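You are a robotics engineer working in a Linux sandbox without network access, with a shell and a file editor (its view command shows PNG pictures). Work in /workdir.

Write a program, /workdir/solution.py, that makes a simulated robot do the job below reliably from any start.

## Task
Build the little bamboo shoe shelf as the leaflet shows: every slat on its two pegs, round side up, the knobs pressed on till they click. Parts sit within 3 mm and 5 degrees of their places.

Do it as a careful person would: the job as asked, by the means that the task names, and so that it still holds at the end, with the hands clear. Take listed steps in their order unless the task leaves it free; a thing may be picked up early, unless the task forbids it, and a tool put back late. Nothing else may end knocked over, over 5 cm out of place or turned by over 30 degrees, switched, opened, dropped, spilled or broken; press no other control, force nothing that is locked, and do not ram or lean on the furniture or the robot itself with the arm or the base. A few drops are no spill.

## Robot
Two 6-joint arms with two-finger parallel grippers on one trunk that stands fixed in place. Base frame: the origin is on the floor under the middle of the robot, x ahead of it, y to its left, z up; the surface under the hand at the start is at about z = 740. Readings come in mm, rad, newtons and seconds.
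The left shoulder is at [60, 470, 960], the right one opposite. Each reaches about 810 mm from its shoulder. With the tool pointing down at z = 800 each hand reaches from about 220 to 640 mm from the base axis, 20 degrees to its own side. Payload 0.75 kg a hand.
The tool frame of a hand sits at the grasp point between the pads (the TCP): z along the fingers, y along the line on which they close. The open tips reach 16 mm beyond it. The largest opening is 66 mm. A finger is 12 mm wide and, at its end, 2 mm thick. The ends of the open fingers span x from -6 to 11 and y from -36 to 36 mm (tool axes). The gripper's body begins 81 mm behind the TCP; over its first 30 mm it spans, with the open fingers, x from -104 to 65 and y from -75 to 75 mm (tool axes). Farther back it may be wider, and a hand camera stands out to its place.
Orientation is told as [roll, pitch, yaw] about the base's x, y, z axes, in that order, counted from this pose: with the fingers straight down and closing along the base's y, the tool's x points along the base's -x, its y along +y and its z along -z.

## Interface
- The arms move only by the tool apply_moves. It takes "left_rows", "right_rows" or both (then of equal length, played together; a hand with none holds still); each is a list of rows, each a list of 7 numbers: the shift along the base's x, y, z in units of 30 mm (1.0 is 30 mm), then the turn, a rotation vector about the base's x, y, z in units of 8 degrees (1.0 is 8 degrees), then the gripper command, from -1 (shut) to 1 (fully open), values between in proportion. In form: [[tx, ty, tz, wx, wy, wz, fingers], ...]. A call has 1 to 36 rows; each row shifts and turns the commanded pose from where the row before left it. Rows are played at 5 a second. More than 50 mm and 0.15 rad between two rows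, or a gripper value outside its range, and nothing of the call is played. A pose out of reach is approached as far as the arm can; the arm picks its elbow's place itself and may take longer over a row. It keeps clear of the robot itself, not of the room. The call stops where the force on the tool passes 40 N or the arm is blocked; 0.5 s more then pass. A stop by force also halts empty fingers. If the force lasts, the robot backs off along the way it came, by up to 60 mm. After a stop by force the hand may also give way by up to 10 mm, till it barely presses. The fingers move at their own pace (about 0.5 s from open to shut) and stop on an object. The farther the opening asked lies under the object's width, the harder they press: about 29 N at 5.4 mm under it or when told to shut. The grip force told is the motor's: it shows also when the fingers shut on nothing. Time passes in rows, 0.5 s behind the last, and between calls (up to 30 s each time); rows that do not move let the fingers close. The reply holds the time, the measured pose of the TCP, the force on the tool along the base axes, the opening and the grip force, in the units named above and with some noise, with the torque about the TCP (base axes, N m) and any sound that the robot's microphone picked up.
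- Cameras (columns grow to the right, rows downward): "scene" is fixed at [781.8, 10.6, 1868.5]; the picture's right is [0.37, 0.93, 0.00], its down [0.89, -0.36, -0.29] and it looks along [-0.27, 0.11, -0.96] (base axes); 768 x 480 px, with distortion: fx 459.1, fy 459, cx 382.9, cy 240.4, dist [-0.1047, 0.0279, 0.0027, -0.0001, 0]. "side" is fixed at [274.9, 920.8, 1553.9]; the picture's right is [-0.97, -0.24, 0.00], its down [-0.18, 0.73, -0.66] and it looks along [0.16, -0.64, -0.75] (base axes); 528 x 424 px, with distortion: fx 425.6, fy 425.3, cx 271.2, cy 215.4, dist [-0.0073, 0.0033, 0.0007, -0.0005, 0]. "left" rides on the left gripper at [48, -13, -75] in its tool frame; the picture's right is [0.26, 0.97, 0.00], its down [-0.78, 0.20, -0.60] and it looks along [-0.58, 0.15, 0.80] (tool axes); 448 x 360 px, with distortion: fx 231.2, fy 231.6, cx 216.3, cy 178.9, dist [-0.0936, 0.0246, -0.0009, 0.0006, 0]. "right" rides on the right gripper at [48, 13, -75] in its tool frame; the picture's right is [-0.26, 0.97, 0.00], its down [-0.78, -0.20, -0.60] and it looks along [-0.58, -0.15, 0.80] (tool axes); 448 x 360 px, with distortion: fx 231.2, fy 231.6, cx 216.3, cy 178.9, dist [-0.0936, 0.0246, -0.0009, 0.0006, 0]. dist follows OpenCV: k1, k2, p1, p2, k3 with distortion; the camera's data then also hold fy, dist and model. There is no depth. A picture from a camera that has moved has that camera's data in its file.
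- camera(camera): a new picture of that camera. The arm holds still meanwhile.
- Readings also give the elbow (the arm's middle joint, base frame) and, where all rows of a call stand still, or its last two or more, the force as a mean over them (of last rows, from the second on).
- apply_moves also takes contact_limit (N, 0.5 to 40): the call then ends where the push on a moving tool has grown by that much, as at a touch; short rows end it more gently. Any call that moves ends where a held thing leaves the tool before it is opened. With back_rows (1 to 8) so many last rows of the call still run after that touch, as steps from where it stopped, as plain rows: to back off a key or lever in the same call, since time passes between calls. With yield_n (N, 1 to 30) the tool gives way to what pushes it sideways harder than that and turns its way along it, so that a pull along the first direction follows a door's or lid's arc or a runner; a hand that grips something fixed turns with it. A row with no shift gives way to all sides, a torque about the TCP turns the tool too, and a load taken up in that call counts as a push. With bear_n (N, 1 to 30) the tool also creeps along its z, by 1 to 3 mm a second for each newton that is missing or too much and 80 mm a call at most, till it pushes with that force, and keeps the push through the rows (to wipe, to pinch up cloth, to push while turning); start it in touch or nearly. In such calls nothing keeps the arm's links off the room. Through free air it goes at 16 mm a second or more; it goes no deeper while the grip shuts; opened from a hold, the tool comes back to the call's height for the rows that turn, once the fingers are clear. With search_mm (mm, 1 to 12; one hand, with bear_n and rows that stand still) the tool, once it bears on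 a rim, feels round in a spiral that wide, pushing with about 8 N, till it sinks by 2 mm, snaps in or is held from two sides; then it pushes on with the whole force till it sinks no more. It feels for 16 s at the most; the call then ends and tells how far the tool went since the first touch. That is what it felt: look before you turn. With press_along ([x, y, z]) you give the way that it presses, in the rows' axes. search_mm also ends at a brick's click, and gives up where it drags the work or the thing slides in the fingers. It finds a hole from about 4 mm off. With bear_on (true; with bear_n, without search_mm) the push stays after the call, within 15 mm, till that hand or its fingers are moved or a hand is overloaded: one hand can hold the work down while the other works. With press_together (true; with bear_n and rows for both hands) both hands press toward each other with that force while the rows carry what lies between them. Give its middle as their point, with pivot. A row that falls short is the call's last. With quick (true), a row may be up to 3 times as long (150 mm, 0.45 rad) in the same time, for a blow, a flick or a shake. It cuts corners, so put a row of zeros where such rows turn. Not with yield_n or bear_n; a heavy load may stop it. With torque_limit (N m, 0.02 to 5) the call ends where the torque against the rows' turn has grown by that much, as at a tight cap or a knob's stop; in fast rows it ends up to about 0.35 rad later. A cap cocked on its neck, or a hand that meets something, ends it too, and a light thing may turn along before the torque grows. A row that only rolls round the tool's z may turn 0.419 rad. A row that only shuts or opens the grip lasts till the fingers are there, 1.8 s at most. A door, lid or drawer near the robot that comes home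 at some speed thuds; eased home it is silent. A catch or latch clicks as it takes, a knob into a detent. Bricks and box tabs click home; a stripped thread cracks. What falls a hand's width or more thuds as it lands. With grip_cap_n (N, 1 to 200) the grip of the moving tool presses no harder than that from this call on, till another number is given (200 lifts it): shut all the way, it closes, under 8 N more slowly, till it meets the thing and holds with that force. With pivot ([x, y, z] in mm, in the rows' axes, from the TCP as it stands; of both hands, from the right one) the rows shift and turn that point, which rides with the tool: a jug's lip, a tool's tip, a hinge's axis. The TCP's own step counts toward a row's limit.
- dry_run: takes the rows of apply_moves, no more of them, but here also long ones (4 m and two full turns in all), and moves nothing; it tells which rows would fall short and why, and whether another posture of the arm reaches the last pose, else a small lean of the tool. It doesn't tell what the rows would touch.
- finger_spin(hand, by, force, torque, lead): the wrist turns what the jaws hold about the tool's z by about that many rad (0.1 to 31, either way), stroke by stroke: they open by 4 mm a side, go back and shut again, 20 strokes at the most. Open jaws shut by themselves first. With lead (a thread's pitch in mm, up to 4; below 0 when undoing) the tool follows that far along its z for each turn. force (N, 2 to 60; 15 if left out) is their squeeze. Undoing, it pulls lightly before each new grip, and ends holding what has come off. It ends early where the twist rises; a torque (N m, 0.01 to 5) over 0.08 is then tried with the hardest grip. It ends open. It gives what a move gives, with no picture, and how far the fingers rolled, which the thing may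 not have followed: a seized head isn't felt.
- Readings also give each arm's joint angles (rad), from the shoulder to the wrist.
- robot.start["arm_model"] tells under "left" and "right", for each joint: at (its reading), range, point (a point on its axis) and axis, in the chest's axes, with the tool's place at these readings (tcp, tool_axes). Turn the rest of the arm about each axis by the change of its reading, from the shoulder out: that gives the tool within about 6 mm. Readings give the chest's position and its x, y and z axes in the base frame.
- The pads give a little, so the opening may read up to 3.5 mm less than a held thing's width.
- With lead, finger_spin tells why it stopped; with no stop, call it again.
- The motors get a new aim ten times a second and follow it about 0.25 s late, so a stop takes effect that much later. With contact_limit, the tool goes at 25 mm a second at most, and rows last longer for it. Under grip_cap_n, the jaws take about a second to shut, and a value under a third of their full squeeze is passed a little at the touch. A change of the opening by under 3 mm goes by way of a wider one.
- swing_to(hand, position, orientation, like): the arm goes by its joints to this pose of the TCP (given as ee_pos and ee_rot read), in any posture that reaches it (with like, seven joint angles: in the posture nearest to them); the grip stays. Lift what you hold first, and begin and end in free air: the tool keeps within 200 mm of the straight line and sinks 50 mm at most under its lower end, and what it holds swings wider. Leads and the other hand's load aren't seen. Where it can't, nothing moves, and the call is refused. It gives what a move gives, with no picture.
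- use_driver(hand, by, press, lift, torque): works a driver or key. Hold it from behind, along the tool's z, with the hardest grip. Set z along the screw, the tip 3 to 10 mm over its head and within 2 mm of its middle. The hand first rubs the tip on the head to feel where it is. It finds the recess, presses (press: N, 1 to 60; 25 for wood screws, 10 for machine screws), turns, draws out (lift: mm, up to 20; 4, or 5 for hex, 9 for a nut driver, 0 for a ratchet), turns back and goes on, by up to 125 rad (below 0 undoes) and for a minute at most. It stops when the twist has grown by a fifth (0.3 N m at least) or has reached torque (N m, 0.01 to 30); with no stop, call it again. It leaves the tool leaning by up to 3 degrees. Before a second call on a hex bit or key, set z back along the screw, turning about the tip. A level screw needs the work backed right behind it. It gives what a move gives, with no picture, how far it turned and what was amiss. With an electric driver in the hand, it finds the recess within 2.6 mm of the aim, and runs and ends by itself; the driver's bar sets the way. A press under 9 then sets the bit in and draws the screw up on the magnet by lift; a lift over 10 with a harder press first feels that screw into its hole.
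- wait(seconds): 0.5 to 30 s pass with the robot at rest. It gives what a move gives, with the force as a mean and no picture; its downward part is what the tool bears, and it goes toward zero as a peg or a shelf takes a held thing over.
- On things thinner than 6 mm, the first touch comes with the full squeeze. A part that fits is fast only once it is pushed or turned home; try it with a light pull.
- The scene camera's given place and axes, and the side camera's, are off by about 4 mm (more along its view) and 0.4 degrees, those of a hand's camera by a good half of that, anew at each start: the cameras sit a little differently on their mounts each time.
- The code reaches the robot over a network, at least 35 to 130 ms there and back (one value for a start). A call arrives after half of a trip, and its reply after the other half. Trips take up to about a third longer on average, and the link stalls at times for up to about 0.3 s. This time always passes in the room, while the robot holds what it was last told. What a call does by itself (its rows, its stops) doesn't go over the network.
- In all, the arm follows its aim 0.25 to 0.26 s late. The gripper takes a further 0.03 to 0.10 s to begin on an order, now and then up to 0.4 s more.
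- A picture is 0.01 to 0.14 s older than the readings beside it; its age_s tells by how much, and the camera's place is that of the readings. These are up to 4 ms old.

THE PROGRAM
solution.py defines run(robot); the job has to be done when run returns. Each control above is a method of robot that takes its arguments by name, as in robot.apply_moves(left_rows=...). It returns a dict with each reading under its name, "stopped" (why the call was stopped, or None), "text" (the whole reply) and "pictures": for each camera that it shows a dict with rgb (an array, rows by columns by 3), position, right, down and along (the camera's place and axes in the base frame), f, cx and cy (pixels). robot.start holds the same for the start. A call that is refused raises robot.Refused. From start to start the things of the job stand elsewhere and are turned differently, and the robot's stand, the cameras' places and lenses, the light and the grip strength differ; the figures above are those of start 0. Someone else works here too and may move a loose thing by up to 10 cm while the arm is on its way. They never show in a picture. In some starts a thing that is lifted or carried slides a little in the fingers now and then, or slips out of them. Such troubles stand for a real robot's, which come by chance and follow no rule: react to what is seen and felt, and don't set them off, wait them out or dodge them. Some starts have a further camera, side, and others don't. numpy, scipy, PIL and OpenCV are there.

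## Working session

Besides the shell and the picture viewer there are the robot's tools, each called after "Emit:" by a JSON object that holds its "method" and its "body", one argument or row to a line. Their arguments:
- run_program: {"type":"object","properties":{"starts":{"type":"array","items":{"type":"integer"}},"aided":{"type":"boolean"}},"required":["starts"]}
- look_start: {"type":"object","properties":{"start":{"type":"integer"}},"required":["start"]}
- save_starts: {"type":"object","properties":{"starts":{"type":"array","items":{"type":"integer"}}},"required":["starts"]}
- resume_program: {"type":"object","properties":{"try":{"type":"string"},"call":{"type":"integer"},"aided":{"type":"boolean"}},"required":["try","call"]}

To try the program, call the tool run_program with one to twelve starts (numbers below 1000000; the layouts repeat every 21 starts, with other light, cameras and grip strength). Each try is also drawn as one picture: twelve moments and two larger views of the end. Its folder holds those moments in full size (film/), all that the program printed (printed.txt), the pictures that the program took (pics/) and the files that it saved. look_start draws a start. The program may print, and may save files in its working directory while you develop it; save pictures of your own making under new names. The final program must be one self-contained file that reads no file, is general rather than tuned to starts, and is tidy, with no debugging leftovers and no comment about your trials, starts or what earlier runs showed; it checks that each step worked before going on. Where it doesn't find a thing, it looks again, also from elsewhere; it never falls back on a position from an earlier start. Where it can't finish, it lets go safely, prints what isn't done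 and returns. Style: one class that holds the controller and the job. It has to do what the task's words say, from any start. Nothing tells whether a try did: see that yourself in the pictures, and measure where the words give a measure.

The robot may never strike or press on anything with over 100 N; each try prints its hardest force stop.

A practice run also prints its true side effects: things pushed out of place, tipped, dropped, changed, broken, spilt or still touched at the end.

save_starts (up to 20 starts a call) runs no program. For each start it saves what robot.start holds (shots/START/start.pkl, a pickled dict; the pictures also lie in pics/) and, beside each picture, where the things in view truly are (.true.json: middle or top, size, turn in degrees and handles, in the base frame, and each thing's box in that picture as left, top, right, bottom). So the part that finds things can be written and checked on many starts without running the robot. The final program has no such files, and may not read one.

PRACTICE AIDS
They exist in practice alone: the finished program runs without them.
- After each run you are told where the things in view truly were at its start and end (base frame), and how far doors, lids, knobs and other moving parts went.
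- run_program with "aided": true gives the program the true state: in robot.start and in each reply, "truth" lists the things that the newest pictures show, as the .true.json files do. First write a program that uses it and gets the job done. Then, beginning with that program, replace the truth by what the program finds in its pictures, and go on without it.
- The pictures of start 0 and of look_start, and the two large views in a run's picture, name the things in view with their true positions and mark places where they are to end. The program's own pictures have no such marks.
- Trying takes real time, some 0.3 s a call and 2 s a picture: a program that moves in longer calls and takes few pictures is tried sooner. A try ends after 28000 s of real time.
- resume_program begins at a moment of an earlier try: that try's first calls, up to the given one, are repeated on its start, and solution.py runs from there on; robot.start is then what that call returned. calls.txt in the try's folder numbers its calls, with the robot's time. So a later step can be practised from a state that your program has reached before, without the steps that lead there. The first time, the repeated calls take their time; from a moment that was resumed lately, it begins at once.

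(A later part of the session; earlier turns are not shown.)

```bash
cd /workdir && cat src/g_job.py
```

```text
    # ------------------------------------------------------------ picking and placing

    def calibrate(self, arm):
        """Looks at the frame from a few postures, which shows most of the arm's errors."""
        shoulder = arm.shoulder[:2, 3]
        toward = self.pose(self.frame)[:2, 3] - shoulder
        bearing = np.arctan2(toward[Y], toward[X])
        for radius, height, swing, yaw, tilt in ((400, 1010, 0, 0, 0), (370, 990, 25, -15, -15), (470, 990, 5, 45, 0),
                                                 (480, 990, 0, -30, 20)):
            azimuth = bearing + arm.side * swing * DEG
            spot = shoulder + radius * np.array([np.cos(azimuth), np.sin(azimuth)])
            tool = flat(*spot, azimuth + arm.side * yaw * DEG, height) @ turn(Y, np.pi - tilt * DEG)
            self.travel(arm, self.angles_for(arm, tool))
            self.look(arm.name)
        self.park(arm)

    def sight(self, arm, part):
        """Looks at a part with the hand's camera; if it isn't there, it counts as lost."""
        spread = doubt(8, up=0.2, roll=0.002, yaw=0.12) if self.lies_flat(part) else doubt(4, roll=0.05)
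        if not self.confirmed(self.look(arm.name, [(part, spread)]), part):
            self.lose(part)
            raise Trouble(f"a {part.kind} isn't where it was")

    def pick(self, move):
        arm, part, table = move.arm, move.part, self.grasps[move.part.kind]

        def tool(back):
            return self.pose(part) @ move.spin @ table.approach[move.grasp] @ shift(z=-back)

        self.park(self.arms[arm.side > 0])
        arm.asked, near = table.opening[move.grasp], {"slat": 16, "rail": 26, "post": 30, "knob": 28}[part.kind]
        self.travel(arm, self.angles_for(arm, tool(BACK_OFF)))
        self.sight(arm, part)
        self.straight_to(arm, tool(near + 4))
        self.sight(arm, part)
        if self.miss(arm, tool(near + 4), [PAD]) > 1.5:
            self.ease_to(arm, tool(near), [PAD], 1.5, 3)
        for _ in range(3):
            self.straight_to(arm, tool(0), 5)
            error = apply(self.tool(arm), [PAD])[0] - apply(tool(0), [PAD])[0]
            if norm(error[:2]) < 2 and -2 < error[Z] < 1:
                break
        arm.picked_at = self.tool(arm)
        self.set_opening(arm, 0)
        if not WIDTH[part.kind] - 6 < arm.opening < table.opening[move.grasp] - 3:
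            raise Trouble(f"the fingers missed a {part.kind}")
        self.take_load(arm, part, rough=table.skew[move.grasp] or table.lean[move.grasp])
        self.straight_to(arm, shift(z=self.lift_height(part.kind)) @ self.tool(arm), 6)
        self.check_load(arm)

    def take_load(self, arm, part, rough):
        """Notes a part as held, squared up between the pads."""
        pose = inv(self.tool(arm)) @ self.pose(part)
        if part.kind in ("post", "knob"):
            twist = np.cross(pose[:3, Z], unit(pose[:3, Z] * [1, 0, 1]))
        else:
            across = pose[:3, Y if part.kind == "slat" else X]
            twist = np.cross(across, [0, np.sign(across[Y]), 0])
            twist *= np.arcsin(norm(twist)) / max(norm(twist), 1e-9)
        pose = nudge(shift(*PAD), [0, 0, 0, *twist]) @ shift(*-PAD) @ pose
        pose[Y, 3] = 0
        base = part.seat and part.seat.base
        self.unseat(part)
        if base:
            self.loosen(base, JOSTLE)
        part.arm, arm.load = arm, part
        self.set_pose(part, pose, doubt())
        self.loosen(part, doubt(2, roll=0.08) if rough else doubt(0.8, 0.5, roll=0.015, pitch=0.025))

    @staticmethod
    def grips(arm):
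        return bool(arm.load) and arm.opening > WIDTH[arm.load.kind] - 8

    def check_load(self, arm, seat=None):
        """Makes sure that the load is still held and the seat still there, and finds how the load sits."""
        part = arm.load
        if not self.grips(arm):
            raise Trouble(f"a {part.kind} has slipped out")
        self.loosen(part, doubt(0.3, 0.15, roll=0.003, pitch=0.006))
        view = self.look(arm.name, [(part, doubt(6, 1.5, roll=0.08, pitch=0.2))] + ([(seat.base, ON_TABLE)] if seat else []))
        if not self.confirmed(view, part):
            raise Trouble(f"the held {part.kind} can't be made out")
        base = seat and view.support.get(seat.base.number)
        if base and base.points > 40 and base.share < 0.35:
            raise Trouble(f"the {seat.base.kind} isn't where it was")

    def let_go(self, arm, opening):
        self.set_opening(arm, opening)
        self.straight_to(arm, self.tool(arm) @ shift(z=-BACK_OFF))

    def target(self, arm, plan, height):
        """The tool pose that holds the load so high over its place."""
        goal = self.seat_pose(plan.place.seat) if plan.place.seat else plan.place.pose
        return shift(z=height) @ goal @ plan.spin @ inv(self.own_pose(arm.load))

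    def load_errors(self, arm, plan):
        """Where the load's holes, or its foot, are from their places."""
        marks = apply(self.own_pose(arm.load), MARKS[arm.load.kind])
        return apply(self.tool(arm), marks) - apply(self.target(arm, plan, 0), marks)

    def line_up(self, arm, plan, height, offset):
        for _ in range(3):
            marks = apply(self.own_pose(arm.load), MARKS[arm.load.kind])
            self.ease_to(arm, offset @ self.target(arm, plan, height), marks, 0.9, 4)
            self.check_load(arm, plan.place.seat)
            if self.miss(arm, offset @ self.target(arm, plan, height), marks) < 1.3:
                break

    def insert(self, arm, plan):
        """Lowers the load onto its pegs or into its hole; where it is held up, lifts it and aims anew."""
        depth, base = self.seat_depth(arm.load.kind), plan.place.seat.base
        self.straight_to(arm, self.target(arm, plan, depth + 12))
        self.check_load(arm, plan.place.seat)
        for attempt in range(8):
            offset = shift(*0.25 * max(attempt - 1, 0) * np.array([np.cos(2.4 * attempt), np.sin(2.4 * attempt)]))
            self.line_up(arm, plan, depth + 4, offset)
            for height in np.linspace(depth - 5, -1, 2 + int(depth // 18)):
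                self.straight_to(arm, offset @ self.target(arm, plan, height), 3)
                if self.load_errors(arm, plan)[:, Z].mean() > height + 4.2:
                    break
            self.loosen(base, JOSTLE)
            self.loosen(arm.load, doubt(0.5, 0.2, roll=0.01, pitch=0.03))
            self.cov[arm.wander, arm.wander] += np.diag(np.square(doubt(1.5, roll=0.005)))
            self.check_load(arm, plan.place.seat)
            self.report(arm, plan)
            if self.load_errors(arm, plan)[:, Z].max() < depth / 2 - 1.5:
                return
            self.straight_to(arm, shift(z=depth + 9 - self.load_errors(arm, plan)[:, Z].min()) @ self.tool(arm), 4)
            self.check_load(arm, plan.place.seat)
        raise Trouble(f"a {arm.load.kind} won't go into its place")

    def put(self, arm, plan):
        part, seat = arm.load, plan.place.seat
        self.travel(arm, self.angles_for(arm, self.target(arm, plan, self.lift_height(part.kind) + 5)))
        self.check_load(arm, seat)
        if seat:
            self.insert(arm, plan)
            if part.kind == "knob":
                self.press(arm, plan)
        else:
            self.straight_to(arm, self.target(arm, plan, 8))
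            for _ in range(3):
                if self.load_errors(arm, plan)[:, Z].min() > 1:
                    self.straight_to(arm, self.target(arm, plan, -0.5), 3)
        pose = self.pose(part)
        self.set_opening(arm, WIDTH[part.kind] + 11)
        part.arm = arm.load = None
        if seat:
            self.put_in_seat(part, seat)
        else:
            self.set_pose(part, flat(*pose[:2, 3], heading(pose), plan.place.pose[Z, 3]), ON_TABLE * [0.4, 0.4, 1, 1, 1, 0.6])
        self.straight_to(arm, self.tool(arm) @ shift(z=-BACK_OFF))
        self.sight(arm, part)
        if seat and self.seat_error(part) > 3.5:
            self.unseat(part)
            raise Trouble(f"a {part.kind} hasn't gone home")

    def seat_error(self, part):
        marks = MARKS[part.kind]
        return norm(apply(self.pose(part), marks) - apply(self.seat_pose(part.seat), marks), axis=1).max()

    def report(self, arm, plan):
        pass

    def press(self, arm, plan):
        for force in (8, 14, 20, 28):
            reply = self.play(arm, [arm.command], rest=10, bear_n=force, press_along=[0, 0, -1])
            self.report(arm, plan)
            if "click" in reply["text"]:
                return

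    # ------------------------------------------------------------ the job

    def due_step(self):
        """The seats of the leaflet's first step that isn't complete."""
        return next((seats for seats in self.steps if not all(seat.part for seat in seats)), None)

    def spare_parts(self):
        """Parts that wait for a seat; a post in a hole that isn't due yet may still be moved on."""
        holes = self.steps[1] + self.holder_seats
        waiting = holes[[bool(seat.part) for seat in holes].index(False):]
        return [part for part in self.parts[2:] if not part.lost and not part.arm
                and (not part.seat or any(part.seat is seat for seat in waiting))]

    def best_move(self, parts, **options):
        """The cheapest move among parts of one kind, by way of stopovers where going straight is awkward."""
        moves = [Record(cost=np.inf)]
        for relay in (False, True) if parts else ():
            for part in parts:
                moves.append(self.plan_move(part, self.onward_costs(part, relay, **options)))
                if moves[-1].cost < (np.inf if relay else 1.5):
                    break
            best = min(moves, key=lambda move: move.cost)
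            if best.cost < (np.inf if relay else 11):
                return best
        return None

    def built_before(self, kind):
        """The seats, still free, whose parts will stand in the way when the last part of this kind is taken."""
        steps = self.steps[1:{"post": 1, "rail": 2, "knob": 3, "slat": 4}[kind]]
        return [seat for seats in steps for seat in seats if not seat.part]

    def walled_in(self, part, coming):
        """Whether this part would be much harder to take, or not at all, once the coming seats are filled."""
        return bool(coming) and not self.pick_costs(part, coming).min() < self.pick_costs(part).min() + 2

    def move_aside(self, part):
        return self.best_move([part], coming=self.built_before(part.kind), detour=np.inf)

    def clear_way(self, part):
        """A move that takes away a loose part which keeps the hands from this one."""
        for other in self.spare_parts():
            if other is not part and not other.seat and norm(self.pose(other)[:2, 3] - self.pose(part)[:2, 3]) < 300:
                other.lost = True
                helps = np.isfinite(self.pick_costs(part).min())
                other.lost = False
                if helps:
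                    self.keep_clear.append((self.pose(part), np.array([120, 120, 10])))
                    move = self.move_aside(other)
                    if move:
                        return move
        return None

    def next_move(self, step):
        """Strays go first, then parts that the shelf would wall in; before the posts, those are moved aside."""
        spare = sorted(self.spare_parts(), key=lambda part: part.setbacks)
        due = [part for part in spare if part.kind == step[0].kind]
        move = self.best_move([part for part in due if not part.seat and not self.lies_flat(part)])
        if not move and step is not self.steps[1]:
            move = self.best_move([part for part in due if self.walled_in(part, self.built_before("slat"))])
        if step is self.steps[1] and not any(seat.part for seat in step):
            for part in spare:
                if not move and self.walled_in(part, self.built_before(part.kind)):
                    move = self.move_aside(part) if np.isfinite(self.pick_costs(part).min()) else self.clear_way(part)
        move = move or self.best_move(due) or next(filter(None, map(self.clear_way, due)), None)
        if not move:
            raise Trouble(f"no {step[0].kind} can be brought to its place")
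        return move

    def bring(self, arm, onward=None):
        """Puts the load into a seat or, if that isn't due or keeps failing, somewhere to wait."""
        part = arm.load
        plan = onward and self.plan_put(arm, onward)
        if not plan or plan.cost > 25:
            detour = np.inf if part.kind != self.due_step()[0].kind else 50 * (part.setbacks % 3 == 2)
            plan = self.plan_put(arm, self.onward_costs(part, True, detour=detour))
        if not np.isfinite(plan.cost):
            raise Trouble(f"the {part.kind} sits badly in the fingers")
        self.put(arm, plan)

    def give_back(self, arm):
        """Sets the load down by touch where it was taken."""
        above = shift(z=self.lift_height(arm.load.kind) + 20) @ arm.picked_at
        try:
            self.travel(arm, self.angles_for(arm, above))
            drop = np.linspace(0, arm.picked_at[Z, 3] - self.tool(arm)[Z, 3], 20)
            self.play(arm, shift(z=drop) @ arm.command, contact_limit=8)
        except Trouble as trouble:
            print("Setting down:", trouble)
        self.forget_load(arm)

    def forget_load(self, arm):
        part, arm.load = arm.load, None
        part.home, part.arm, self.mean[part.slot] = self.pose(part), None, 0
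        self.lose(part)
        self.let_go(arm, WIDTH[part.kind] + 14)

    def recover(self):
        """Gets the hands clear, finds all parts anew, and goes on with a load that is still held."""
        for arm in self.arms:
            if arm.load and not self.grips(arm):
                self.forget_load(arm)
            elif arm.load and arm.load.setbacks % 4 == 0:
                self.straight_to(arm, shift(z=self.lift_height(arm.load.kind)) @ self.tool(arm), 5)
                self.give_back(arm)
            elif arm.load and not arm.parked:
                self.straight_to(arm, shift(z=self.lift_height(arm.load.kind)) @ self.tool(arm), 5)
            elif not arm.parked:
                self.let_go(arm, max(arm.asked, arm.opening + 11) if arm.asked == 0 else arm.asked)
        self.survey()
        for arm in self.arms:
            if arm.load:
                self.bring(arm)

    def assemble(self):
        """Works through the leaflet, checking the whole table after each step and after each setback."""
        upset, setbacks = False, 0
        while setbacks < 9:
            try:
                if upset:
                    self.recover()
                upset, step = False, self.due_step()
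                if not step:
                    return
                move = self.next_move(step)
                self.current = move.part
                self.pick(move)
                self.bring(move.arm, move.onward)
                if step is not self.due_step():
                    self.survey()
            except (Trouble, self.robot.Refused) as trouble:
                self.note(trouble)
                upset, setbacks = True, setbacks + 1
                self.current.setbacks += 1

    def note(self, trouble):
        pass

    def build(self):
        self.survey()
        for arm in self.arms:
            self.calibrate(arm)
        side = np.sign(self.pose(self.holder)[Y, 3] - self.pose(self.frame)[Y, 3])
        self.steps[1].sort(key=lambda seat: (side * seat.place[Y, 3], -seat.place[X, 3]))
        self.assemble()
        for arm in self.arms:
            self.park(arm)
```

```bash
cd /workdir && cat src/b_vision.py src/d_motion.py
```

```text
# ---------------------------------------------------------------- pictures

def camera_pose(picture):
    left, _, right = np.linalg.svd(np.c_[picture["right"], picture["down"], picture["along"]])
    pose = shift(*picture["position"])
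    pose[:3, :3] = left @ right
    return pose


def project(picture, points):
    """Pixels of points given in the camera's frame; those behind it or far aside land off the picture."""
    depth = np.maximum(points[..., 2], 1.0)
    x, y = (np.clip(points[..., axis] / depth, -1.6, 1.6) for axis in (X, Y))
    k1, k2, p1, p2, k3 = picture.get("dist", np.zeros(5))
    r2 = x * x + y * y
    radial = 1 + k1 * r2 + k2 * r2 ** 2 + k3 * r2 ** 3
    column = picture["f"] * (x * radial + 2 * p1 * x * y + p2 * (r2 + 2 * x * x)) + picture["cx"]
    row = picture.get("fy", picture["f"]) * (y * radial + p1 * (r2 + 2 * y * y) + 2 * p2 * x * y) + picture["cy"]
    return np.where(((points[..., 2] > 12) & (r2 < 2.2))[..., None], np.stack([column, row], -1), -1000.0)


def inside(picture, pixels, border=0):
    return ((pixels >= border) & (pixels <= np.array(picture["rgb"].shape[1::-1]) - 1 - border)).all(-1)


def sample(image, pixels):
    pixels = pixels.astype(np.float32)
    return cv2.remap(image, pixels[..., 0], pixels[..., 1], cv2.INTER_LINEAR, borderMode=cv2.BORDER_REPLICATE)


def balanced(picture, camera):
    """The picture scaled so that the table is middle grey, and the colours that the materials then have."""
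    image = picture["rgb"].astype(np.float32)
    pixels = project(picture, apply(inv(camera), [*product(range(270, 690, 12), range(-500, 600, 12), [TABLE_Z])]))
    columns, rows = pixels[inside(picture, pixels)].astype(int).T
    colours = image[rows, columns]
    colours = colours[(np.ptp(colours, axis=1) < 0.25 * colours.max(1)) & (colours.max(1) > 65)]
    table = np.median(colours, axis=0) if len(colours) > 20 else np.percentile(image, 70, axis=(0, 1))
    # Where the table is burnt out, the black fingers tell the exposure.
    exposure = np.where(table < 250, table / 128, max(2.0, np.percentile(image, 10) / 32))
    return image * (128 / table).astype(np.float32), np.minimum(COLOURS * exposure, 255) * 128 / table


def first_hits(eye, rays, owners, scene):
    """Distance and material of the first solid along each ray, apart from the ray's own solid."""
    depth, material = np.full(len(rays), 1e5), np.full(len(rays), TABLE)
    for number, (shape, pose) in enumerate(scene):
        origin, ways = apply(inv(pose), [eye])[0], rays @ pose[:3, :3]
        for index, solid in enumerate(shape.solids):
            centre = solid.centre - origin
            near = centre @ centre - (ways @ centre) ** 2 < solid.radius ** 2
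            near = np.flatnonzero(near & (owners != 100 * number + index))
            if len(near):
                slope = ways[near] @ solid.planes[:, :3].T + 1e-12
                reach = -(solid.planes[:, :3] @ origin + solid.planes[:, 3]) / slope
                enter, leave = np.where(slope < 0, reach, 0).max(1), np.where(slope >= 0, reach, 1e5).min(1)
                hit = (enter < leave) & (enter < depth[near])
                depth[near[hit]], material[near[hit]] = enter[hit], solid.material
    return depth.reshape(3, -1), material.reshape(3, -1)


def pick_out(edges, which):
    return Record(**{name: values[which] for name, values in vars(edges).items()})


def outline(view, camera, scene, spacing=3, only=None):
    """Points on the visible outlines of the scene's (shape, pose) pairs, some pixels apart."""
    picture, rows = view.picture, [np.zeros((0, 16))]
    for number, (shape, pose) in enumerate(scene):
        if only is None or number in only:
            relative = inv(camera) @ pose
            sight = shape.samples[:, :3] - inv(relative)[:3, 3]
            rim = ((sight * shape.samples[:, 6:9]).sum(1) > 0) != ((sight * shape.samples[:, 9:12]).sum(1) > 0)
            rim &= shape.samples[:, 14] * picture["f"] > 4 * norm(sight, axis=1)
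            found, outward = shape.samples[rim], unit(np.cross(shape.samples[rim, 3:6], sight[rim]))
            outward *= np.sign((outward * (found[:, 6:9] + found[:, 9:12])).sum(1))[:, None]
            rows.append(np.c_[found[:, :3], apply(relative, found[:, :3]), found[:, 3:6] @ relative[:3, :3].T,
                              outward @ relative[:3, :3].T, np.full(len(found), number), found[:, 12:14],
                              np.abs(found[:, 3:6]).argmax(1)])
    rows = np.vstack(rows)
    rows = rows[inside(picture, project(picture, rows[:, 3:6]), 5)]
    cells = np.c_[project(picture, rows[:, 3:6]) // spacing, rows[:, 12:14]]
    rows = rows[np.unique(cells @ [1e9, 1e6, 1e3, 1], return_index=True)[1]]
    local, seen, tangent, outward = rows[:, :3], rows[:, 3:6], rows[:, 6:9], rows[:, 9:12]
    owner, solid, material, direction = rows[:, 12:].astype(int).T
    pixel, distance = project(picture, seen), norm(seen, axis=1)
    normal = unit(project(picture, seen + 0.05 * tangent) - pixel)[:, ::-1] * [1, -1]
    normal *= np.sign((normal * (project(picture, seen + 0.05 * outward) - pixel)).sum(1))[:, None]
    aside = outward * (2.5 * distance / picture["f"])[:, None]
    rays = unit(np.vstack([seen, seen + aside, seen - aside])) @ camera[:3, :3].T
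    depth, behind = first_hits(camera[:3, 3], rays, np.tile(100 * owner + solid, 3), scene)
    weights = contrast(view.palette[material], view.palette[behind[1]])
    clear = (depth[0] > distance - 1.2) & (depth[1:].min(0) > distance * (1 - 7 / picture["f"]) - 6)
    return pick_out(Record(local=local, pixel=pixel, normal=normal, weights=weights, owner=owner,
                           material=material, behind=behind[1], direction=direction), clear & weights.any(1))


def edge_offsets(view, edges, pixels, reach):
    """How far along its normal each edge really lies (pixels), and how clearly it shows (0 to 1)."""
    steps = np.arange(-4 - np.ceil(reach.max()), 5 + np.ceil(reach.max()))
    line = pixels[:, None] + steps[:, None] * edges.normal[:, None]
    tangent = edges.normal[:, None, ::-1] * [1, -1]
    colours = sum(sample(view.image, line + k * tangent) for k in (-1, 0, 1)) / 3
    # Where only the table is expected behind an edge, anything may be there: go by the colour that is seen.
    seen = contrast(view.palette[edges.material], colours[np.arange(len(line)), np.searchsorted(steps, reach + 1.5)])
    weights = np.where(((edges.behind == TABLE) & seen.any(1))[:, None], seen, edges.weights)
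    drop = -4 * gaussian_filter1d((colours * weights[:, None]).sum(2), 1.0, axis=1, order=1, mode="nearest")
    before, at, after, steps = drop[:, :-2], drop[:, 1:-1], drop[:, 2:], steps[1:-1]
    peak = (at >= before) & (at > after) & (at > 0.15) & (np.abs(steps) <= reach[:, None] + 0.5)
    score = peak * at * np.exp(-0.5 * (steps / reach[:, None]) ** 2)
    best = np.arange(len(score)), score.argmax(1)
    fraction = 0.5 * (before - after)[best] / np.minimum((before - 2 * at + after)[best], -1e-6)
    return steps[best[1]] + np.clip(fraction, -1, 1), (score[best] > 0) * np.minimum(at[best] / 0.8, 1)


def edge_scores(view, edges, pixels, blur):
    """How well the edges agree with the blurred picture, for each of many guesses at their pixels."""
    if blur not in view.gradients:
        view.gradients[blur] = np.gradient(cv2.GaussianBlur(view.image, (0, 0), blur), axis=(1, 0))
    drop = -sum((sample(gradient, pixels) * (edges.weights * edges.normal[:, [axis]]).astype(np.float32)).sum(-1)
                for axis, gradient in enumerate(view.gradients[blur]))
    return (np.clip(2.5 * np.hypot(blur, 1.2) * drop, -0.3, 0.8) * inside(view.picture, pixels)).mean(-1)


def pixel_slopes(view, camera, points, normals):
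    """How a twist of the points in the base frame moves their pixels along the normals."""
    seen = apply(inv(camera), points)
    pixels = project(view.picture, seen)
    slopes = np.stack([((project(view.picture, seen + 0.01 * axis) - pixels) * normals).sum(1) * 100
                       for axis in camera[:3, :3]], 1)
    return pixels, np.c_[slopes, np.cross(points, slopes)]


# ---------------------------------------------------------------- the table seen from above

CELL = 2.5
MAP_X, MAP_Y = np.mgrid[180:860:CELL, -780:780:CELL]
# Colour from above, height of the top, footprint (x, y, half x, half y) and the yaws to try.
PATTERNS = {
    "frame": ((135, 80, 50), 28, [(way * RAIL_X, 0, 13, 162) for way in (-1, 1)]
              + [(0, way * HOLE_Y, 94, 14) for way in (-1, 1)], np.arange(-40, 41, 2) * DEG),
    "holder": ((165, 122, 80), 25, [(0, 0, 34, 111)], np.arange(-90, 90, 4) * DEG),
    "rail": ((135, 80, 50), 14, [(0, 0, 13, 162)], np.arange(-90, 90, 2) * DEG),
    "slat": ((200, 145, 84), 6, [(0, 0, 85, 11.7)], np.arange(-90, 90, 3) * DEG),
    "knob": ((68, 44, 36), 15, [(0, 0, 10.5, 10.5)], [0.0]),
}


def map_pixels(view, camera, height):
    return project(view.picture, apply(inv(camera), np.dstack([MAP_X, MAP_Y, 0 * MAP_X + TABLE_Z + height])))


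def likeness(image, colour):
    """How much each pixel looks like this colour, allowing for shade and gloss (0 to 1)."""
    error = image - colour
    spread = np.outer(colour, colour) / 36 + 18 ** 2 + 64 * np.eye(3)
    return np.exp(-(((error @ inv(spread)) * error).sum(-1) / 9) ** 2).astype(np.float32)


def on_map(array, points):
    cells = np.round((points[..., :2] - [MAP_X[0, 0], MAP_Y[0, 0]]) / CELL).astype(int)
    cells = np.clip(cells, 0, np.array(array.shape) - 1)
    return array[cells[..., 0], cells[..., 1]]


def footprint(rectangles, yaw, grow):
    """Mask of rectangles (x, y, half x, half y), grown and turned, with the origin in its middle."""
    cells = int(max(np.hypot(abs(x) + half_x, abs(y) + half_y) for x, y, half_x, half_y in rectangles) / CELL) + 8
    u, v = np.mgrid[-cells:cells + 1, -cells:cells + 1] * CELL
    u, v = u * np.cos(yaw) + v * np.sin(yaw), v * np.cos(yaw) - u * np.sin(yaw)
    return np.any([(abs(u - x) <= half_x + grow) & (abs(v - y) <= half_y + grow)
                   for x, y, half_x, half_y in rectangles], axis=0)


def match(plan, rectangles, yaws, surround=1.0):
    """For each cell the best score, and its yaw, of a pattern that is filled inside and empty around."""
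    best, best_yaw = np.full(plan.shape, -1.0), np.zeros(plan.shape)
    for yaw in yaws:
        core = footprint(rectangles, yaw, -2)
        ring = footprint(rectangles, yaw, 10) & ~footprint(rectangles, yaw, 4)
        kernel = (core / core.sum() - surround * ring / ring.sum()).astype(np.float32)
        score = cv2.filter2D(plan, -1, kernel, borderType=cv2.BORDER_CONSTANT)
        best_yaw[score > best], best = yaw, np.maximum(best, score)
    return best, best_yaw


def peaks(score, yaws, count, floor, apart=14):
    """Poses on the table at the highest peaks of a score."""
    score, poses = score.copy(), []
    while len(poses) < count and score.max() > floor:
        cell = np.unravel_index(score.argmax(), score.shape)
        poses.append(flat(MAP_X[cell], MAP_Y[cell], yaws[cell]))
        score[np.hypot(MAP_X - MAP_X[cell], MAP_Y - MAP_Y[cell]) < apart] = -1
    return poses


def covered(view, camera, scene):
    """Mask of the picture's pixels that the scene's (shape, pose) pairs take up."""
    mask = np.zeros(view.image.shape[:2], np.float32)
    for shape, pose in scene:
        for solid in shape.solids:
            pixels = project(view.picture, apply(inv(camera) @ pose, solid.corners))
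            if pixels.min() > -1000:
                cv2.fillConvexPoly(mask, cv2.convexHull(pixels.round().astype(np.int32)), 1)
    return mask


def leaflet_boxes(view, camera):
    """Boxes (pose, half size) for the white leaflets, which lean away from the robot."""
    pixels = map_pixels(view, camera, 16)
    image = sample(view.image, pixels)
    paper = (image.min(2) > 150) & (np.ptp(image, axis=2) < 0.26 * image.max(2)) & inside(view.picture, pixels)
    paper = cv2.morphologyEx((paper & (MAP_X > 560)).astype(np.uint8), cv2.MORPH_OPEN, np.ones((3, 3), np.uint8))
    boxes = []
    for contour in cv2.findContours(paper, cv2.RETR_EXTERNAL, cv2.CHAIN_APPROX_SIMPLE)[0]:
        hull = cv2.approxPolyDP(cv2.convexHull(contour), 3, True)[:, 0]
        corners = np.c_[MAP_X[hull[:, 1], 0], MAP_Y[0, hull[:, 0]]]
        sides = [(a, b) for a, b in zip(corners, np.roll(corners, 1, 0))
                 if abs(b[1] - a[1]) > max(90, 1.5 * abs(b[0] - a[0])) and a[0] + b[0] < 2 * corners[:, 0].mean()]
        if sides and cv2.contourArea(hull) > 1200:
            a, b = max(sides, key=lambda side: norm(side[1] - side[0]))
            foot = flat(*(a + b) / 2, np.arctan((a[0] - b[0]) / (b[1] - a[1])), TABLE_Z + 16)
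            boxes.append((foot @ turn(Y, 30 * DEG) @ shift(12, 0, 140), np.array([16, norm(b - a) / 2 + 8, 160])))
    return boxes


    # ------------------------------------------------------------ moving

    @staticmethod
    def read_tool(reply, name):
        roll, pitch, yaw = reply[name + "_ee_rot"]
        return shift(*reply[name + "_ee_pos"]) @ turn(Z, yaw) @ turn(Y, pitch) @ turn(X, roll) @ turn(Y, np.pi)

    def note_tool(self, arm, reading):
        """Takes in a new reading; the part of the arm's error that no model explains drifts with the way gone."""
        way = gap(reading, arm.shoulder @ links(arm.angles)[-1])
        kept = np.exp(-norm(way[:3]) / 200 - norm(way[3:]))
        self.mean[arm.wander] *= kept
        self.cov[arm.wander] *= kept
        self.cov[:, arm.wander] *= kept
        self.cov[arm.wander, arm.wander] += (1 - kept ** 2) * np.diag(np.square(ARM_WANDER))
        arm.angles = joint_angles(inv(arm.shoulder) @ reading)

    def play(self, arm, commands, rest=2, **options):
        """Commands these tool poses, one a row, then rests; raises Trouble if the call is cut short."""
        commands, arm.parked = list(commands) + [commands[-1]] * rest, False
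        for first in range(0, len(commands), 36):
            rows = []
            for command in commands[first:first + 36]:
                step, arm.command = gap(command, arm.command), command
                rows.append([*step[:3] / 30, *step[3:] / (8 * DEG), 2 * arm.asked / FULL_OPENING - 1])
            reply = self.robot.apply_moves(**{arm.name + "_rows": np.array(rows).tolist()}, **options)
            reading, arm.opening = self.read_tool(reply, arm.name), reply[arm.name + "_opening"]
            for finger, way in zip(arm.fingers, (-1, 1)):
                finger.home = shift(y=way * arm.opening / 2)
            cut_short = reply["stopped"] or next((key for key in reply if "out of reach" in key), None)
            if cut_short or "bear_n" in options:
                arm.command, arm.way = reading, np.zeros(6)
            self.note_tool(arm, reading)
            if cut_short:
                raise Trouble(f"the {arm.name} arm stopped: {cut_short}")
        return reply

    def follow(self, arm, waypoints, pace=28.0):
        """Moves through joint readings, at so many mm a row, with each joint's aim set ahead by its friction."""
        path, last = [joint_angles(inv(arm.shoulder) @ arm.command)], arm.angles
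        for waypoint in waypoints:
            moving = np.abs(waypoint - last) > 0.4 * np.minimum(FRICTION, 0.004)
            way = np.where(moving, np.sign(waypoint - last), arm.way)
            path += self.between(path[-1], path[-1] + (way - arm.way) * FRICTION, 15)
            path += self.between(path[-1], path[-1] + moving * (waypoint - last), pace)
            arm.way, last = way, np.where(moving, waypoint, last)
        return self.play(arm, arm.shoulder @ links(np.array(path[1:] or path))[-1], rest=1)

    @staticmethod
    def between(start, end, pace):
        """Joint angles after start up to end, close enough together to be rows."""
        if np.abs(end - start).max() < 1e-5:
            return []
        tools = links(np.linspace(start, end, 11))[-1]
        steps = np.array([gap(b, a) for a, b in zip(tools, tools[1:])])
        count = 10 * max(norm(steps[:, :3], axis=1).max() / pace, norm(steps[:, 3:], axis=1).max() / 0.125)
        return list(np.linspace(start, end, int(count) + 2)[1:])

    def straight_to(self, arm, tool, pace=10.0):
        """Moves the tool along a straight line to a pose nearby."""
        now = self.tool(arm)
        step = gap(tool, now)
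        pieces = 1 + int(norm(step[:3]) // 45)
        waypoints = self.angles_for(arm, nudge(now, np.outer(np.arange(1, pieces + 1) / pieces, step)))
        return self.follow(arm, np.clip(waypoints, JOINT_LOW - JOINT_SLACK, JOINT_HIGH + JOINT_SLACK), pace)

    def miss(self, arm, tool, points):
        """How far these points of the tool frame are from where they belong; height counts less."""
        error = apply(tool, points) - apply(self.tool(arm), points)
        return max(norm(error[:, :2], axis=1).max(), 0.35 * np.abs(error[:, Z]).max())

    def ease_to(self, arm, tool, points, tolerance, tries):
        """Comes down to a pose till it is within tolerance; the same run-up each time makes friction repeat."""
        aim = goal = self.angles_for(arm, tool)
        way = np.where(self.angles_for(arm, shift(z=-5) @ tool) >= goal, 1, -1)
        for attempt in range(tries):
            self.follow(arm, [aim - way * RUN_UP, aim], 3)
            if self.miss(arm, tool, points) < tolerance:
                break
            aim = goal + (attempt + 1) / (attempt + 4) * (arm.angles - goal)

    def set_opening(self, arm, opening):
        arm.asked = opening
        return self.play(arm, [arm.command], rest=3)

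    def park(self, arm):
        """Swings the arm out to its own side, clear of the work and of the view from above."""
        if not arm.parked:
            self.travel(arm, np.array([1.35 * arm.side, -0.3, 1.75, 0, 1.69, 0]))
            arm.parked = True
```

```bash
cd /workdir && cat src/c_state.py src/e_survey.py
```

```text
# ---------------------------------------------------------------- the builder

def doubt(along=0.0, across=None, up=None, roll=0.0, pitch=None, yaw=None):
    """Standard deviations of a pose; those left out repeat the first of their three."""
    return np.array([along, along if across is None else across, along if up is None else up,
                     roll, roll if pitch is None else pitch, roll if yaw is None else yaw])


ON_TABLE = doubt(4, up=0.15, roll=0.002, yaw=0.04)
JOSTLE = doubt(0.7, up=0.05, roll=0.0005, yaw=0.004)
ARM_WANDER = doubt(0.5, roll=0.002)


class Trouble(Exception):
    """A step did not work out; the job goes on from what is then seen."""


class ShelfBuilder:
    def __init__(self, robot):
        self.robot = robot
        self.models, self.grasps = models(), {kind: grasp_table(kind) for kind in WIDTH}
        self.mean, self.cov, self.random = np.zeros(0), np.zeros((0, 0)), np.random.default_rng(0)
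        self.cameras = {name: self.new_camera(picture, camera_pose(picture), doubt(3, roll=0.005))
                        for name, picture in robot.start["pictures"].items() if name in ("scene", "side")}
        self.arms = [self.new_arm("left", 1), self.new_arm("right", -1)]
        counts = {"frame": 1, "holder": 1, "post": 4, "rail": 2, "slat": 10, "knob": 4}
        self.parts = [self.new_body(kind, None, doubt()) for kind, count in counts.items() for _ in range(count)]
        self.frame, self.holder = self.parts[:2]
        self.steps = self.leaflet_steps()
        self.holder_seats = [self.new_seat("post", self.holder, shift(0, (k - 1.5) * HOLDER_PITCH, 7))
                             for k in range(4)]
        self.seats = sum(self.steps, self.holder_seats)
        for post, seat in zip(self.parts[2:], self.holder_seats):
            post.seat, seat.part = seat, post
        self.leaflets, self.keep_clear, self.clutter, self.table_front = [], [], None, None
        self.current = self.frame

    def new_arm(self, name, side):
        start, chain = self.robot.start, self.robot.start["arm_model"][name]
        tool = self.read_tool(start, name)
        shoulder = shift(*np.add(start["chest position"], chain["point"][1]).round())
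        angles = joint_angles(inv(shoulder) @ tool)
        arm = Record(name=name, side=side, shoulder=shoulder, angles=angles, command=tool, way=np.zeros(6),
                     opening=start[name + "_opening"], asked=FULL_OPENING, load=None, parked=False, picked_at=None,
                     offset=self.new_unknowns([0.04] * 6),
                     flex=self.new_unknowns([0, 0.005, 0.006, 0.012, 0.012, 0]),
                     base=self.new_unknowns(doubt(2, roll=0.004)), wander=self.new_unknowns(ARM_WANDER))
        mount = inv(tool) @ camera_pose(start["pictures"][name])
        self.cameras[name] = self.new_camera(start["pictures"][name], mount, doubt(2.5, roll=0.005), arm)
        arm.fingers = [self.new_body(kind, shift(y=way * arm.opening / 2), doubt(0.5, roll=0.003), arm)
                       for kind, way in (("finger-", -1), ("finger+", 1))]
        return arm

    def new_camera(self, picture, pose, spread, arm=None):
        """Besides its pose, a camera has an unknown swell (pixels) of each material's outline."""
        camera, glare = self.new_body("camera", pose, spread, arm), np.mean(picture["rgb"] > 250)
        camera.swell = self.new_unknowns((0.12 + 2 * glare) * (np.arange(len(COLOURS)) != TABLE))
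        return camera

    def new_body(self, kind, pose, spread, arm=None):
        """Anything with a pose: in the base frame or, if an arm bears it, in that arm's tool frame."""
        return Record(kind=kind, shape=self.models.get(kind), home=pose, slot=self.new_unknowns(spread), arm=arm,
                      seat=None, lost=pose is None, number=len(self.mean), setbacks=0)

    @staticmethod
    def new_seat(kind, base, place, anchors=()):
        """A part's place on the frame or holder; anchors are the (seat, point) pairs that it goes onto."""
        return Record(kind=kind, base=base, place=place, anchors=anchors, part=None, name=(base.kind, *place[:3, 3]))

    def leaflet_steps(self):
        frame, rows = self.frame, np.arange(-2, 3) * PEG_PITCH
        shoulder = FRAME_TOP - POST_FOOT + POST_SHOULDER
        tip, peg = (0, 0, POST_LENGTH), RAIL_TOP + PEG_LENGTH
        lower = [self.new_seat("slat", frame, shift(0, y, FRAME_TOP)) for y in rows]
        posts = [self.new_seat("post", frame, shift(x, y, FRAME_TOP - POST_FOOT))
                 for x in (RAIL_X, -RAIL_X) for y in (-HOLE_Y, HOLE_Y)]
        rails = [self.new_seat("rail", frame, shift(pair[0].place[0, 3], 0, shoulder), [(post, tip) for post in pair])
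                 for pair in (posts[:2], posts[2:])]
        knobs = [self.new_seat("knob", frame, shift(*post.place[:2, 3], shoulder + RAIL_TOP), [(post, tip)])
                 for post in posts]
        upper = [self.new_seat("slat", frame, shift(0, y, shoulder + RAIL_TOP), [(rail, (0, y, peg)) for rail in rails])
                 for y in rows]
        return [lower, posts, rails, knobs, upper]

    # ------------------------------------------------------------ what is known

    def new_unknowns(self, spread):
        slot = slice(len(self.mean), len(self.mean) + len(spread))
        self.mean, self.cov = np.pad(self.mean, (0, len(spread))), np.pad(self.cov, (0, len(spread)))
        self.cov[slot, slot] = np.diag(np.square(spread))
        return slot

    def true_links(self, arm, angles):
        bent = angles + self.mean[arm.offset] + self.mean[arm.flex] * gravity_torques(angles)
        shoulder = nudge(arm.shoulder, self.mean[arm.base])
        return [shoulder @ frame for frame in links(bent)]

    def tool(self, arm):
        return nudge(self.true_links(arm, arm.angles)[-1], self.mean[arm.wander])

    def angles_for(self, arm, tool):
        """The joint readings at which the tool truly has this pose."""
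        wander = nudge(np.eye(4), -self.mean[arm.wander])
        tool = np.array(tool)
        tool[..., :3, :3], tool[..., :3, 3] = wander[:3, :3] @ tool[..., :3, :3], tool[..., :3, 3] + wander[:3, 3]
        angles = joint_angles(inv(nudge(arm.shoulder, self.mean[arm.base])) @ tool) - self.mean[arm.offset]
        return angles - self.mean[arm.flex] * gravity_torques(angles - self.mean[arm.flex] * gravity_torques(angles))

    def own_pose(self, body):
        return nudge(body.home, self.mean[body.slot])

    def pose(self, body):
        return self.tool(body.arm) @ self.own_pose(body) if body.arm else self.own_pose(body)

    def tool_twist(self, arm):
        frames, twist = self.true_links(arm, arm.angles), np.zeros((6, len(self.mean)))
        joints = np.array([np.r_[np.cross(frame[:3, 3], axis), axis] for frame, axis in zip(frames, joint_axes(frames))])
        twist[:, arm.offset], twist[:, arm.flex] = joints.T, joints.T * gravity_torques(arm.angles)
        twist[:, arm.base], twist[:, arm.wander] = to_twist(arm.shoulder[:3, 3]), to_twist(frames[-1][:3, 3])
        return twist

    def twist(self, body):
        """How the body's pose in the base frame depends on the unknowns."""
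        twist = self.tool_twist(body.arm) if body.arm else np.zeros((6, len(self.mean)))
        twist[:, body.slot] = to_twist(self.pose(body)[:3, 3], self.tool(body.arm)[:3, :3] if body.arm else np.eye(3))
        return twist

    def set_pose(self, body, pose, spread, link=None):
        """Starts a body afresh; link tells how its error follows from the errors of the other unknowns."""
        link = np.zeros((6, len(self.mean))) if link is None else link
        shared = link @ self.cov
        self.cov[body.slot], self.cov[:, body.slot] = shared, shared.T
        self.cov[body.slot, body.slot] = shared @ link.T + np.diag(np.square(spread))
        body.home, body.lost, self.mean[body.slot] = pose, False, 0

    def family(self, body):
        return [body] + [seat.part for seat in self.seats if seat.base is body and seat.part]

    def loosen(self, body, spread):
        """Allows that a body has moved a little, together with all that sits on it."""
        effect, centre = np.zeros((len(self.mean), 6)), PAD if body.arm else self.own_pose(body)[:3, 3]
        for member in self.family(body):
            effect[member.slot] = solve(to_twist(self.own_pose(member)[:3, 3]), to_twist(centre))
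        self.cov += (effect * np.square(spread)) @ effect.T

    def put_in_seat(self, part, seat, pose=None):
        pose = self.seat_pose(seat) if pose is None else pose
        play = doubt(0.7, up=0.3, roll=0.006, yaw=0.006)
        part.arm, part.seat, seat.part = None, seat, part
        self.set_pose(part, pose, play, solve(to_twist(pose[:3, 3]), self.twist(seat.base)))

    def unseat(self, part):
        if part.seat:
            part.seat.part, part.seat = None, None

    def lose(self, part):
        self.unseat(part)
        for member in self.family(part):
            member.lost = True

    def lies_flat(self, part):
        return self.pose(part)[Z, 3] < TABLE_Z + 2 and self.pose(part)[Z, Z] > 0.999

    def seat_pose(self, seat):
        """Where a part has to go, given how the parts that it rests on really stand."""
        base = self.pose(seat.base)
        pose = base @ seat.place
        if seat.anchors and all(support.part for support, _ in seat.anchors):
            drawn = np.array([apply(base @ support.place, [point])[0] for support, point in seat.anchors])
            real = np.array([apply(self.pose(support.part), [point])[0] for support, point in seat.anchors])
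            yaw = np.cross(unit(drawn[1] - drawn[0]), unit(real[1] - real[0]))[Z] if len(real) > 1 else 0
            pose = nudge(pose, [*(real - drawn).mean(0)[:2], 0, 0, 0, yaw])
        return pose

    # ------------------------------------------------------------ looking

    def take_picture(self, name):
        picture, camera = self.robot.camera(camera=name)["pictures"][name], self.cameras[name]
        image, palette = balanced(picture, self.pose(camera))
        return Record(picture=picture, camera=camera, image=image, palette=palette, gradients={})

    def visible_bodies(self, view):
        return [part for part in self.parts if not part.lost] + (view.camera.arm.fingers if view.camera.arm else [])

    def outlines(self, view, chosen, spacing=3):
        """Outline points of the chosen bodies, with their places in the base frame."""
        numbers = [body.number for body in chosen]
        bodies = chosen + [body for body in self.visible_bodies(view) if body.number not in numbers]
        scene = [(body.shape, self.pose(body)) for body in bodies]
        return outline(view, self.pose(view.camera), scene, spacing, range(len(chosen)))

    def edge_points(self, edges, bodies):
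        poses = np.array([self.pose(body) for body in bodies])[edges.owner]
        return apply(poses, edges.local[:, None])[:, 0]

    def fit(self, view, bodies, prior):
        """Moves the estimate from the prior till the bodies' outlines lie on the picture's edges.

        Returns the covariance that results and, for each body, how well the picture bears it out.
        """
        for stage in range(3):
            edges = self.outlines(view, bodies) if stage != 1 else edges
            if len(edges.owner) < 10:
                return self.cov, {}
            pixels, slopes = pixel_slopes(view, self.pose(view.camera), self.edge_points(edges, bodies), edges.normal)
            rows, camera_twist = np.zeros((len(pixels), len(prior))), self.twist(view.camera)
            for index in np.unique(edges.owner):
                rows[edges.owner == index] = slopes[edges.owner == index] @ (self.twist(bodies[index]) - camera_twist)
            swell = np.eye(len(COLOURS))[edges.material] - np.eye(len(COLOURS))[edges.behind]
            rows[:, view.camera.swell] = swell
            pixels = pixels + (swell @ self.mean[view.camera.swell])[:, None] * edges.normal
            reach = np.clip(3 * np.sqrt(np.abs(((rows @ self.cov) * rows).sum(1))), 2.5, (12, 5, 2.5)[stage])
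            offsets, clarity = edge_offsets(view, edges, pixels, reach)
            group = edges.owner * len(COLOURS) + edges.material
            trust = clarity / (0.35 ** 2 + 0.1 ** 2 * np.bincount(group)[group])
            step = np.zeros(len(prior))
            for softness in (1, 0.5, 0.3, 0.25, 0.25):
                weighted = rows.T * trust / (1 + np.square((offsets - rows @ step) / (softness * reach)))
                gain = np.eye(len(prior)) + self.cov @ (weighted @ rows)
                step = prior - self.mean + solve(gain, self.cov @ (weighted @ (offsets + rows @ (self.mean - prior))))
            self.mean = self.mean + step
        view.edges, view.good = edges, (clarity > 0.25) & (np.abs(offsets - rows @ step) < 1.3)
        support = {}
        for index in np.unique(edges.owner):
            mine = edges.owner == index
            sets = [view.good[mine & (edges.direction == axis)] for axis in (X, Y, Z)]
            if mine.sum() >= 10:
                worst = min([found.mean() for found in sets if len(found) >= 12] + [view.good[mine].mean()])
                support[bodies[index].number] = Record(share=view.good[mine].mean(), worst=worst, points=mine.sum())
        cov = solve(gain, self.cov)
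        return (cov + cov.T) / 2, support

    def seek(self, view, bodies, widen=1.0):
        """Tries many poses of these bodies, moving as one against the camera, and adopts the best."""
        draws = self.random.standard_normal((900, 6)) * (np.arange(900) > 0)[:, None]
        for scale in widen * np.array([1.1, 0.45, 0.2]):
            edges = self.outlines(view, bodies, 6)
            if len(edges.owner) < 6:
                return
            edges = pick_out(edges, slice(None, None, 1 + len(edges.owner) // 250))
            points, camera = self.edge_points(edges, bodies), self.pose(view.camera)
            twist = self.twist(bodies[np.bincount(edges.owner).argmax()]) - self.twist(view.camera)
            spread = twist @ self.cov @ twist.T + np.diag([1e-6] * 3 + [1e-12] * 3)
            guesses = scale * draws @ np.linalg.cholesky(spread).T
            moved = points + guesses[:, None, :3] + np.cross(guesses[:, None, 3:], points)
            pixels = project(view.picture, apply(inv(camera), moved))
            blur = int(np.clip(np.median(norm(pixels - pixels[0], axis=2)) / 4, 1, 5))
            best = guesses[edge_scores(view, edges, pixels, blur).argmax()]
            self.mean = self.mean + self.cov @ twist.T @ solve(spread, best)

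    def look(self, name, watched=()):
        """Updates the estimate from a new picture and returns how well it bears out each body.

        Watched are (body, spread) pairs: a body that doesn't match is sought as far as its spread allows.
        """
        view = self.take_picture(name)
        bodies, prior = self.visible_bodies(view), self.mean
        standing = [body for body in bodies if not body.arm]
        cov, support = self.fit(view, bodies, prior)
        for widen in (0, 1.2, 2):
            best = self.mean, cov, support
            if self.agreement(standing, support) > 0.86:
                break
            if widen:
                self.mean = prior
                self.seek(view, standing, widen)
            cov, support = self.fit(view, bodies, prior)
            if self.agreement(standing, support) < self.agreement(standing, best[2]):
                self.mean, cov, support = best
        for body, spread in watched:
            if body.number in support and support[body.number].worst < 0.55:
                cov, support = self.seek_again(view, body, spread, prior, cov, support)
        view.support = support
        if self.agreement(standing, support) < 0.4:
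            self.mean, view.support = prior, {}
            return view
        matched = [body for body in bodies if body.number in support and support[body.number].share > 0.4]
        self.cov = self.fit(view, matched, prior)[0] if len(matched) < len(support) and matched else cov
        return view

    def seek_again(self, view, body, spread, prior, cov, support):
        """Seeks one body more widely; keeps the outcome only if it matches the picture better."""
        mean, before = self.mean, self.cov.copy()
        self.cov = cov.copy()
        self.loosen(body, spread)
        self.seek(view, self.family(body))
        self.cov = before.copy()
        self.loosen(body, spread)
        new_cov, new_support = self.fit(view, self.visible_bodies(view), prior)
        old, new = support[body.number], new_support.get(body.number)
        if new and new.share + new.worst > old.share + old.worst + 0.15 and new.share > 0.5:
            return new_cov, new_support
        self.mean, self.cov = mean, before
        return cov, support

    @staticmethod
    def agreement(bodies, support):
        seen = [support[body.number] for body in bodies if body.number in support]
        return np.average([s.share for s in seen], weights=[np.sqrt(s.points) for s in seen]) if seen else 1.0

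    @staticmethod
    def confirmed(view, body):
        support = view.support.get(body.number)
        return bool(support and support.share > 0.5 and support.share + support.worst > 0.8)

    # ------------------------------------------------------------ finding things

    def survey(self):
        """With both arms out of the way, checks all parts from above and looks for those that are gone."""
        for arm in self.arms:
            self.park(arm)
        view = self.look("scene")
        self.leaflets = leaflet_boxes(view, self.pose(view.camera))
        for part in self.parts:
            support = view.support.get(part.number)
            if not part.arm and not part.seat and support and support.share < 0.45:
                self.lose(part)
        for kind in PATTERNS:
            self.find(view, [part for part in self.parts if part.kind == kind and part.lost])
        for part, seat in product(self.parts, self.seats):
            if part.lost and part.kind == seat.kind and not seat.part and all(under.part for under, _ in seat.anchors):
                self.try_seat(view, part, seat)
        self.cov = self.fit(view, self.visible_bodies(view), self.mean)[0]
        self.map_room(view)

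    def find(self, view, missing):
        """Tries the places where the picture resembles the missing parts, which are all of one kind."""
        if not missing:
            return
        colour, height, rectangles, yaws = PATTERNS[missing[0].kind]
        camera = self.pose(view.camera)
        pixels = map_pixels(view, camera, height)
        taken = covered(view, camera, [(part.shape, self.pose(part)) for part in self.parts if not part.lost])
        plan = likeness(sample(view.image, pixels), colour) * (1 - sample(taken, pixels)) * inside(view.picture, pixels)
        score, best_yaws = match(plan, rectangles, yaws)
        for pose in peaks(score * self.bare_table(), best_yaws, len(missing) + 8, 0.25):
            if missing and self.try_pose(view, missing[0], pose):
                missing = missing[1:]

    def bare_table(self):
        """Mask of the map without what lies behind the leaflets' lower edges."""
        points = np.dstack([MAP_X, MAP_Y, 0 * MAP_X + TABLE_Z + 16])
        hidden = [(local[..., X] > -half[X]) & (np.abs(local[..., Y]) < half[Y])
                  for local, half in ((apply(inv(pose), points), half) for pose, half in self.leaflets)]
        return ~np.any(hidden + [MAP_X < 0], axis=0)

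    def try_seat(self, view, part, seat):
        """Tries a lost part in or just over a seat; only a close look can tell whether it is home."""
        if not seat.base.lost and self.try_pose(view, part, self.seat_pose(seat), doubt(2, up=4, roll=0.03)):
            if part.kind == "post":
                self.put_in_seat(part, seat)

    def try_pose(self, view, part, pose, spread=ON_TABLE):
        """Puts a lost part at a pose and keeps it there if the picture bears that out."""
        others = [other for other in self.parts if not other.lost and not other.arm]
        if pose[Z, 3] == TABLE_Z and self.room_around(part, pose, others) < -9:
            return False
        mean = self.mean.copy()
        self.set_pose(part, pose, spread * (2 if part is self.holder else 1))
        for member in self.family(part)[1:]:
            self.put_in_seat(member, member.seat, pose @ member.seat.place)
        prior = self.mean
        self.seek(view, self.family(part))
        support = self.fit(view, self.family(part), prior)[1]
        if part.number in support and self.agreement(self.family(part), support) > 0.6:
            poses, self.mean = [self.pose(member) for member in self.family(part)], mean
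            for member, found in zip(self.family(part), poses):
                member.home, self.mean[member.slot] = found, 0
            return True
        self.lose(part)
        self.mean = mean
        return False

    def map_room(self, view):
        """Notes how far each spot of the table is from things that are no parts of the shelf."""
        camera = self.pose(view.camera)
        pixels = map_pixels(view, camera, 10)
        image = sample(view.image, pixels)
        taken = covered(view, camera, [(part.shape, self.pose(part)) for part in self.parts if not part.lost])
        taken = sample(cv2.dilate(taken, np.ones((7, 7), np.uint8)), pixels) > 0.5
        grey = (np.ptp(image, axis=2) < 0.16 * image.max(2)) & (image.max(2) > 72) & (image.min(2) < 165)
        free = cv2.morphologyEx((grey | taken).astype(np.uint8), cv2.MORPH_CLOSE, np.ones((3, 3), np.uint8))
        self.clutter = CELL * cv2.distanceTransform(free * self.bare_table().astype(np.uint8), cv2.DIST_L2, 5)
        fronts = [apply(self.pose(part), part.shape.balls[:, :3])[:, X].min()
                  for part in self.parts if not part.lost and not part.arm]
        self.table_front = min(fronts + [self.table_front or 400])
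```

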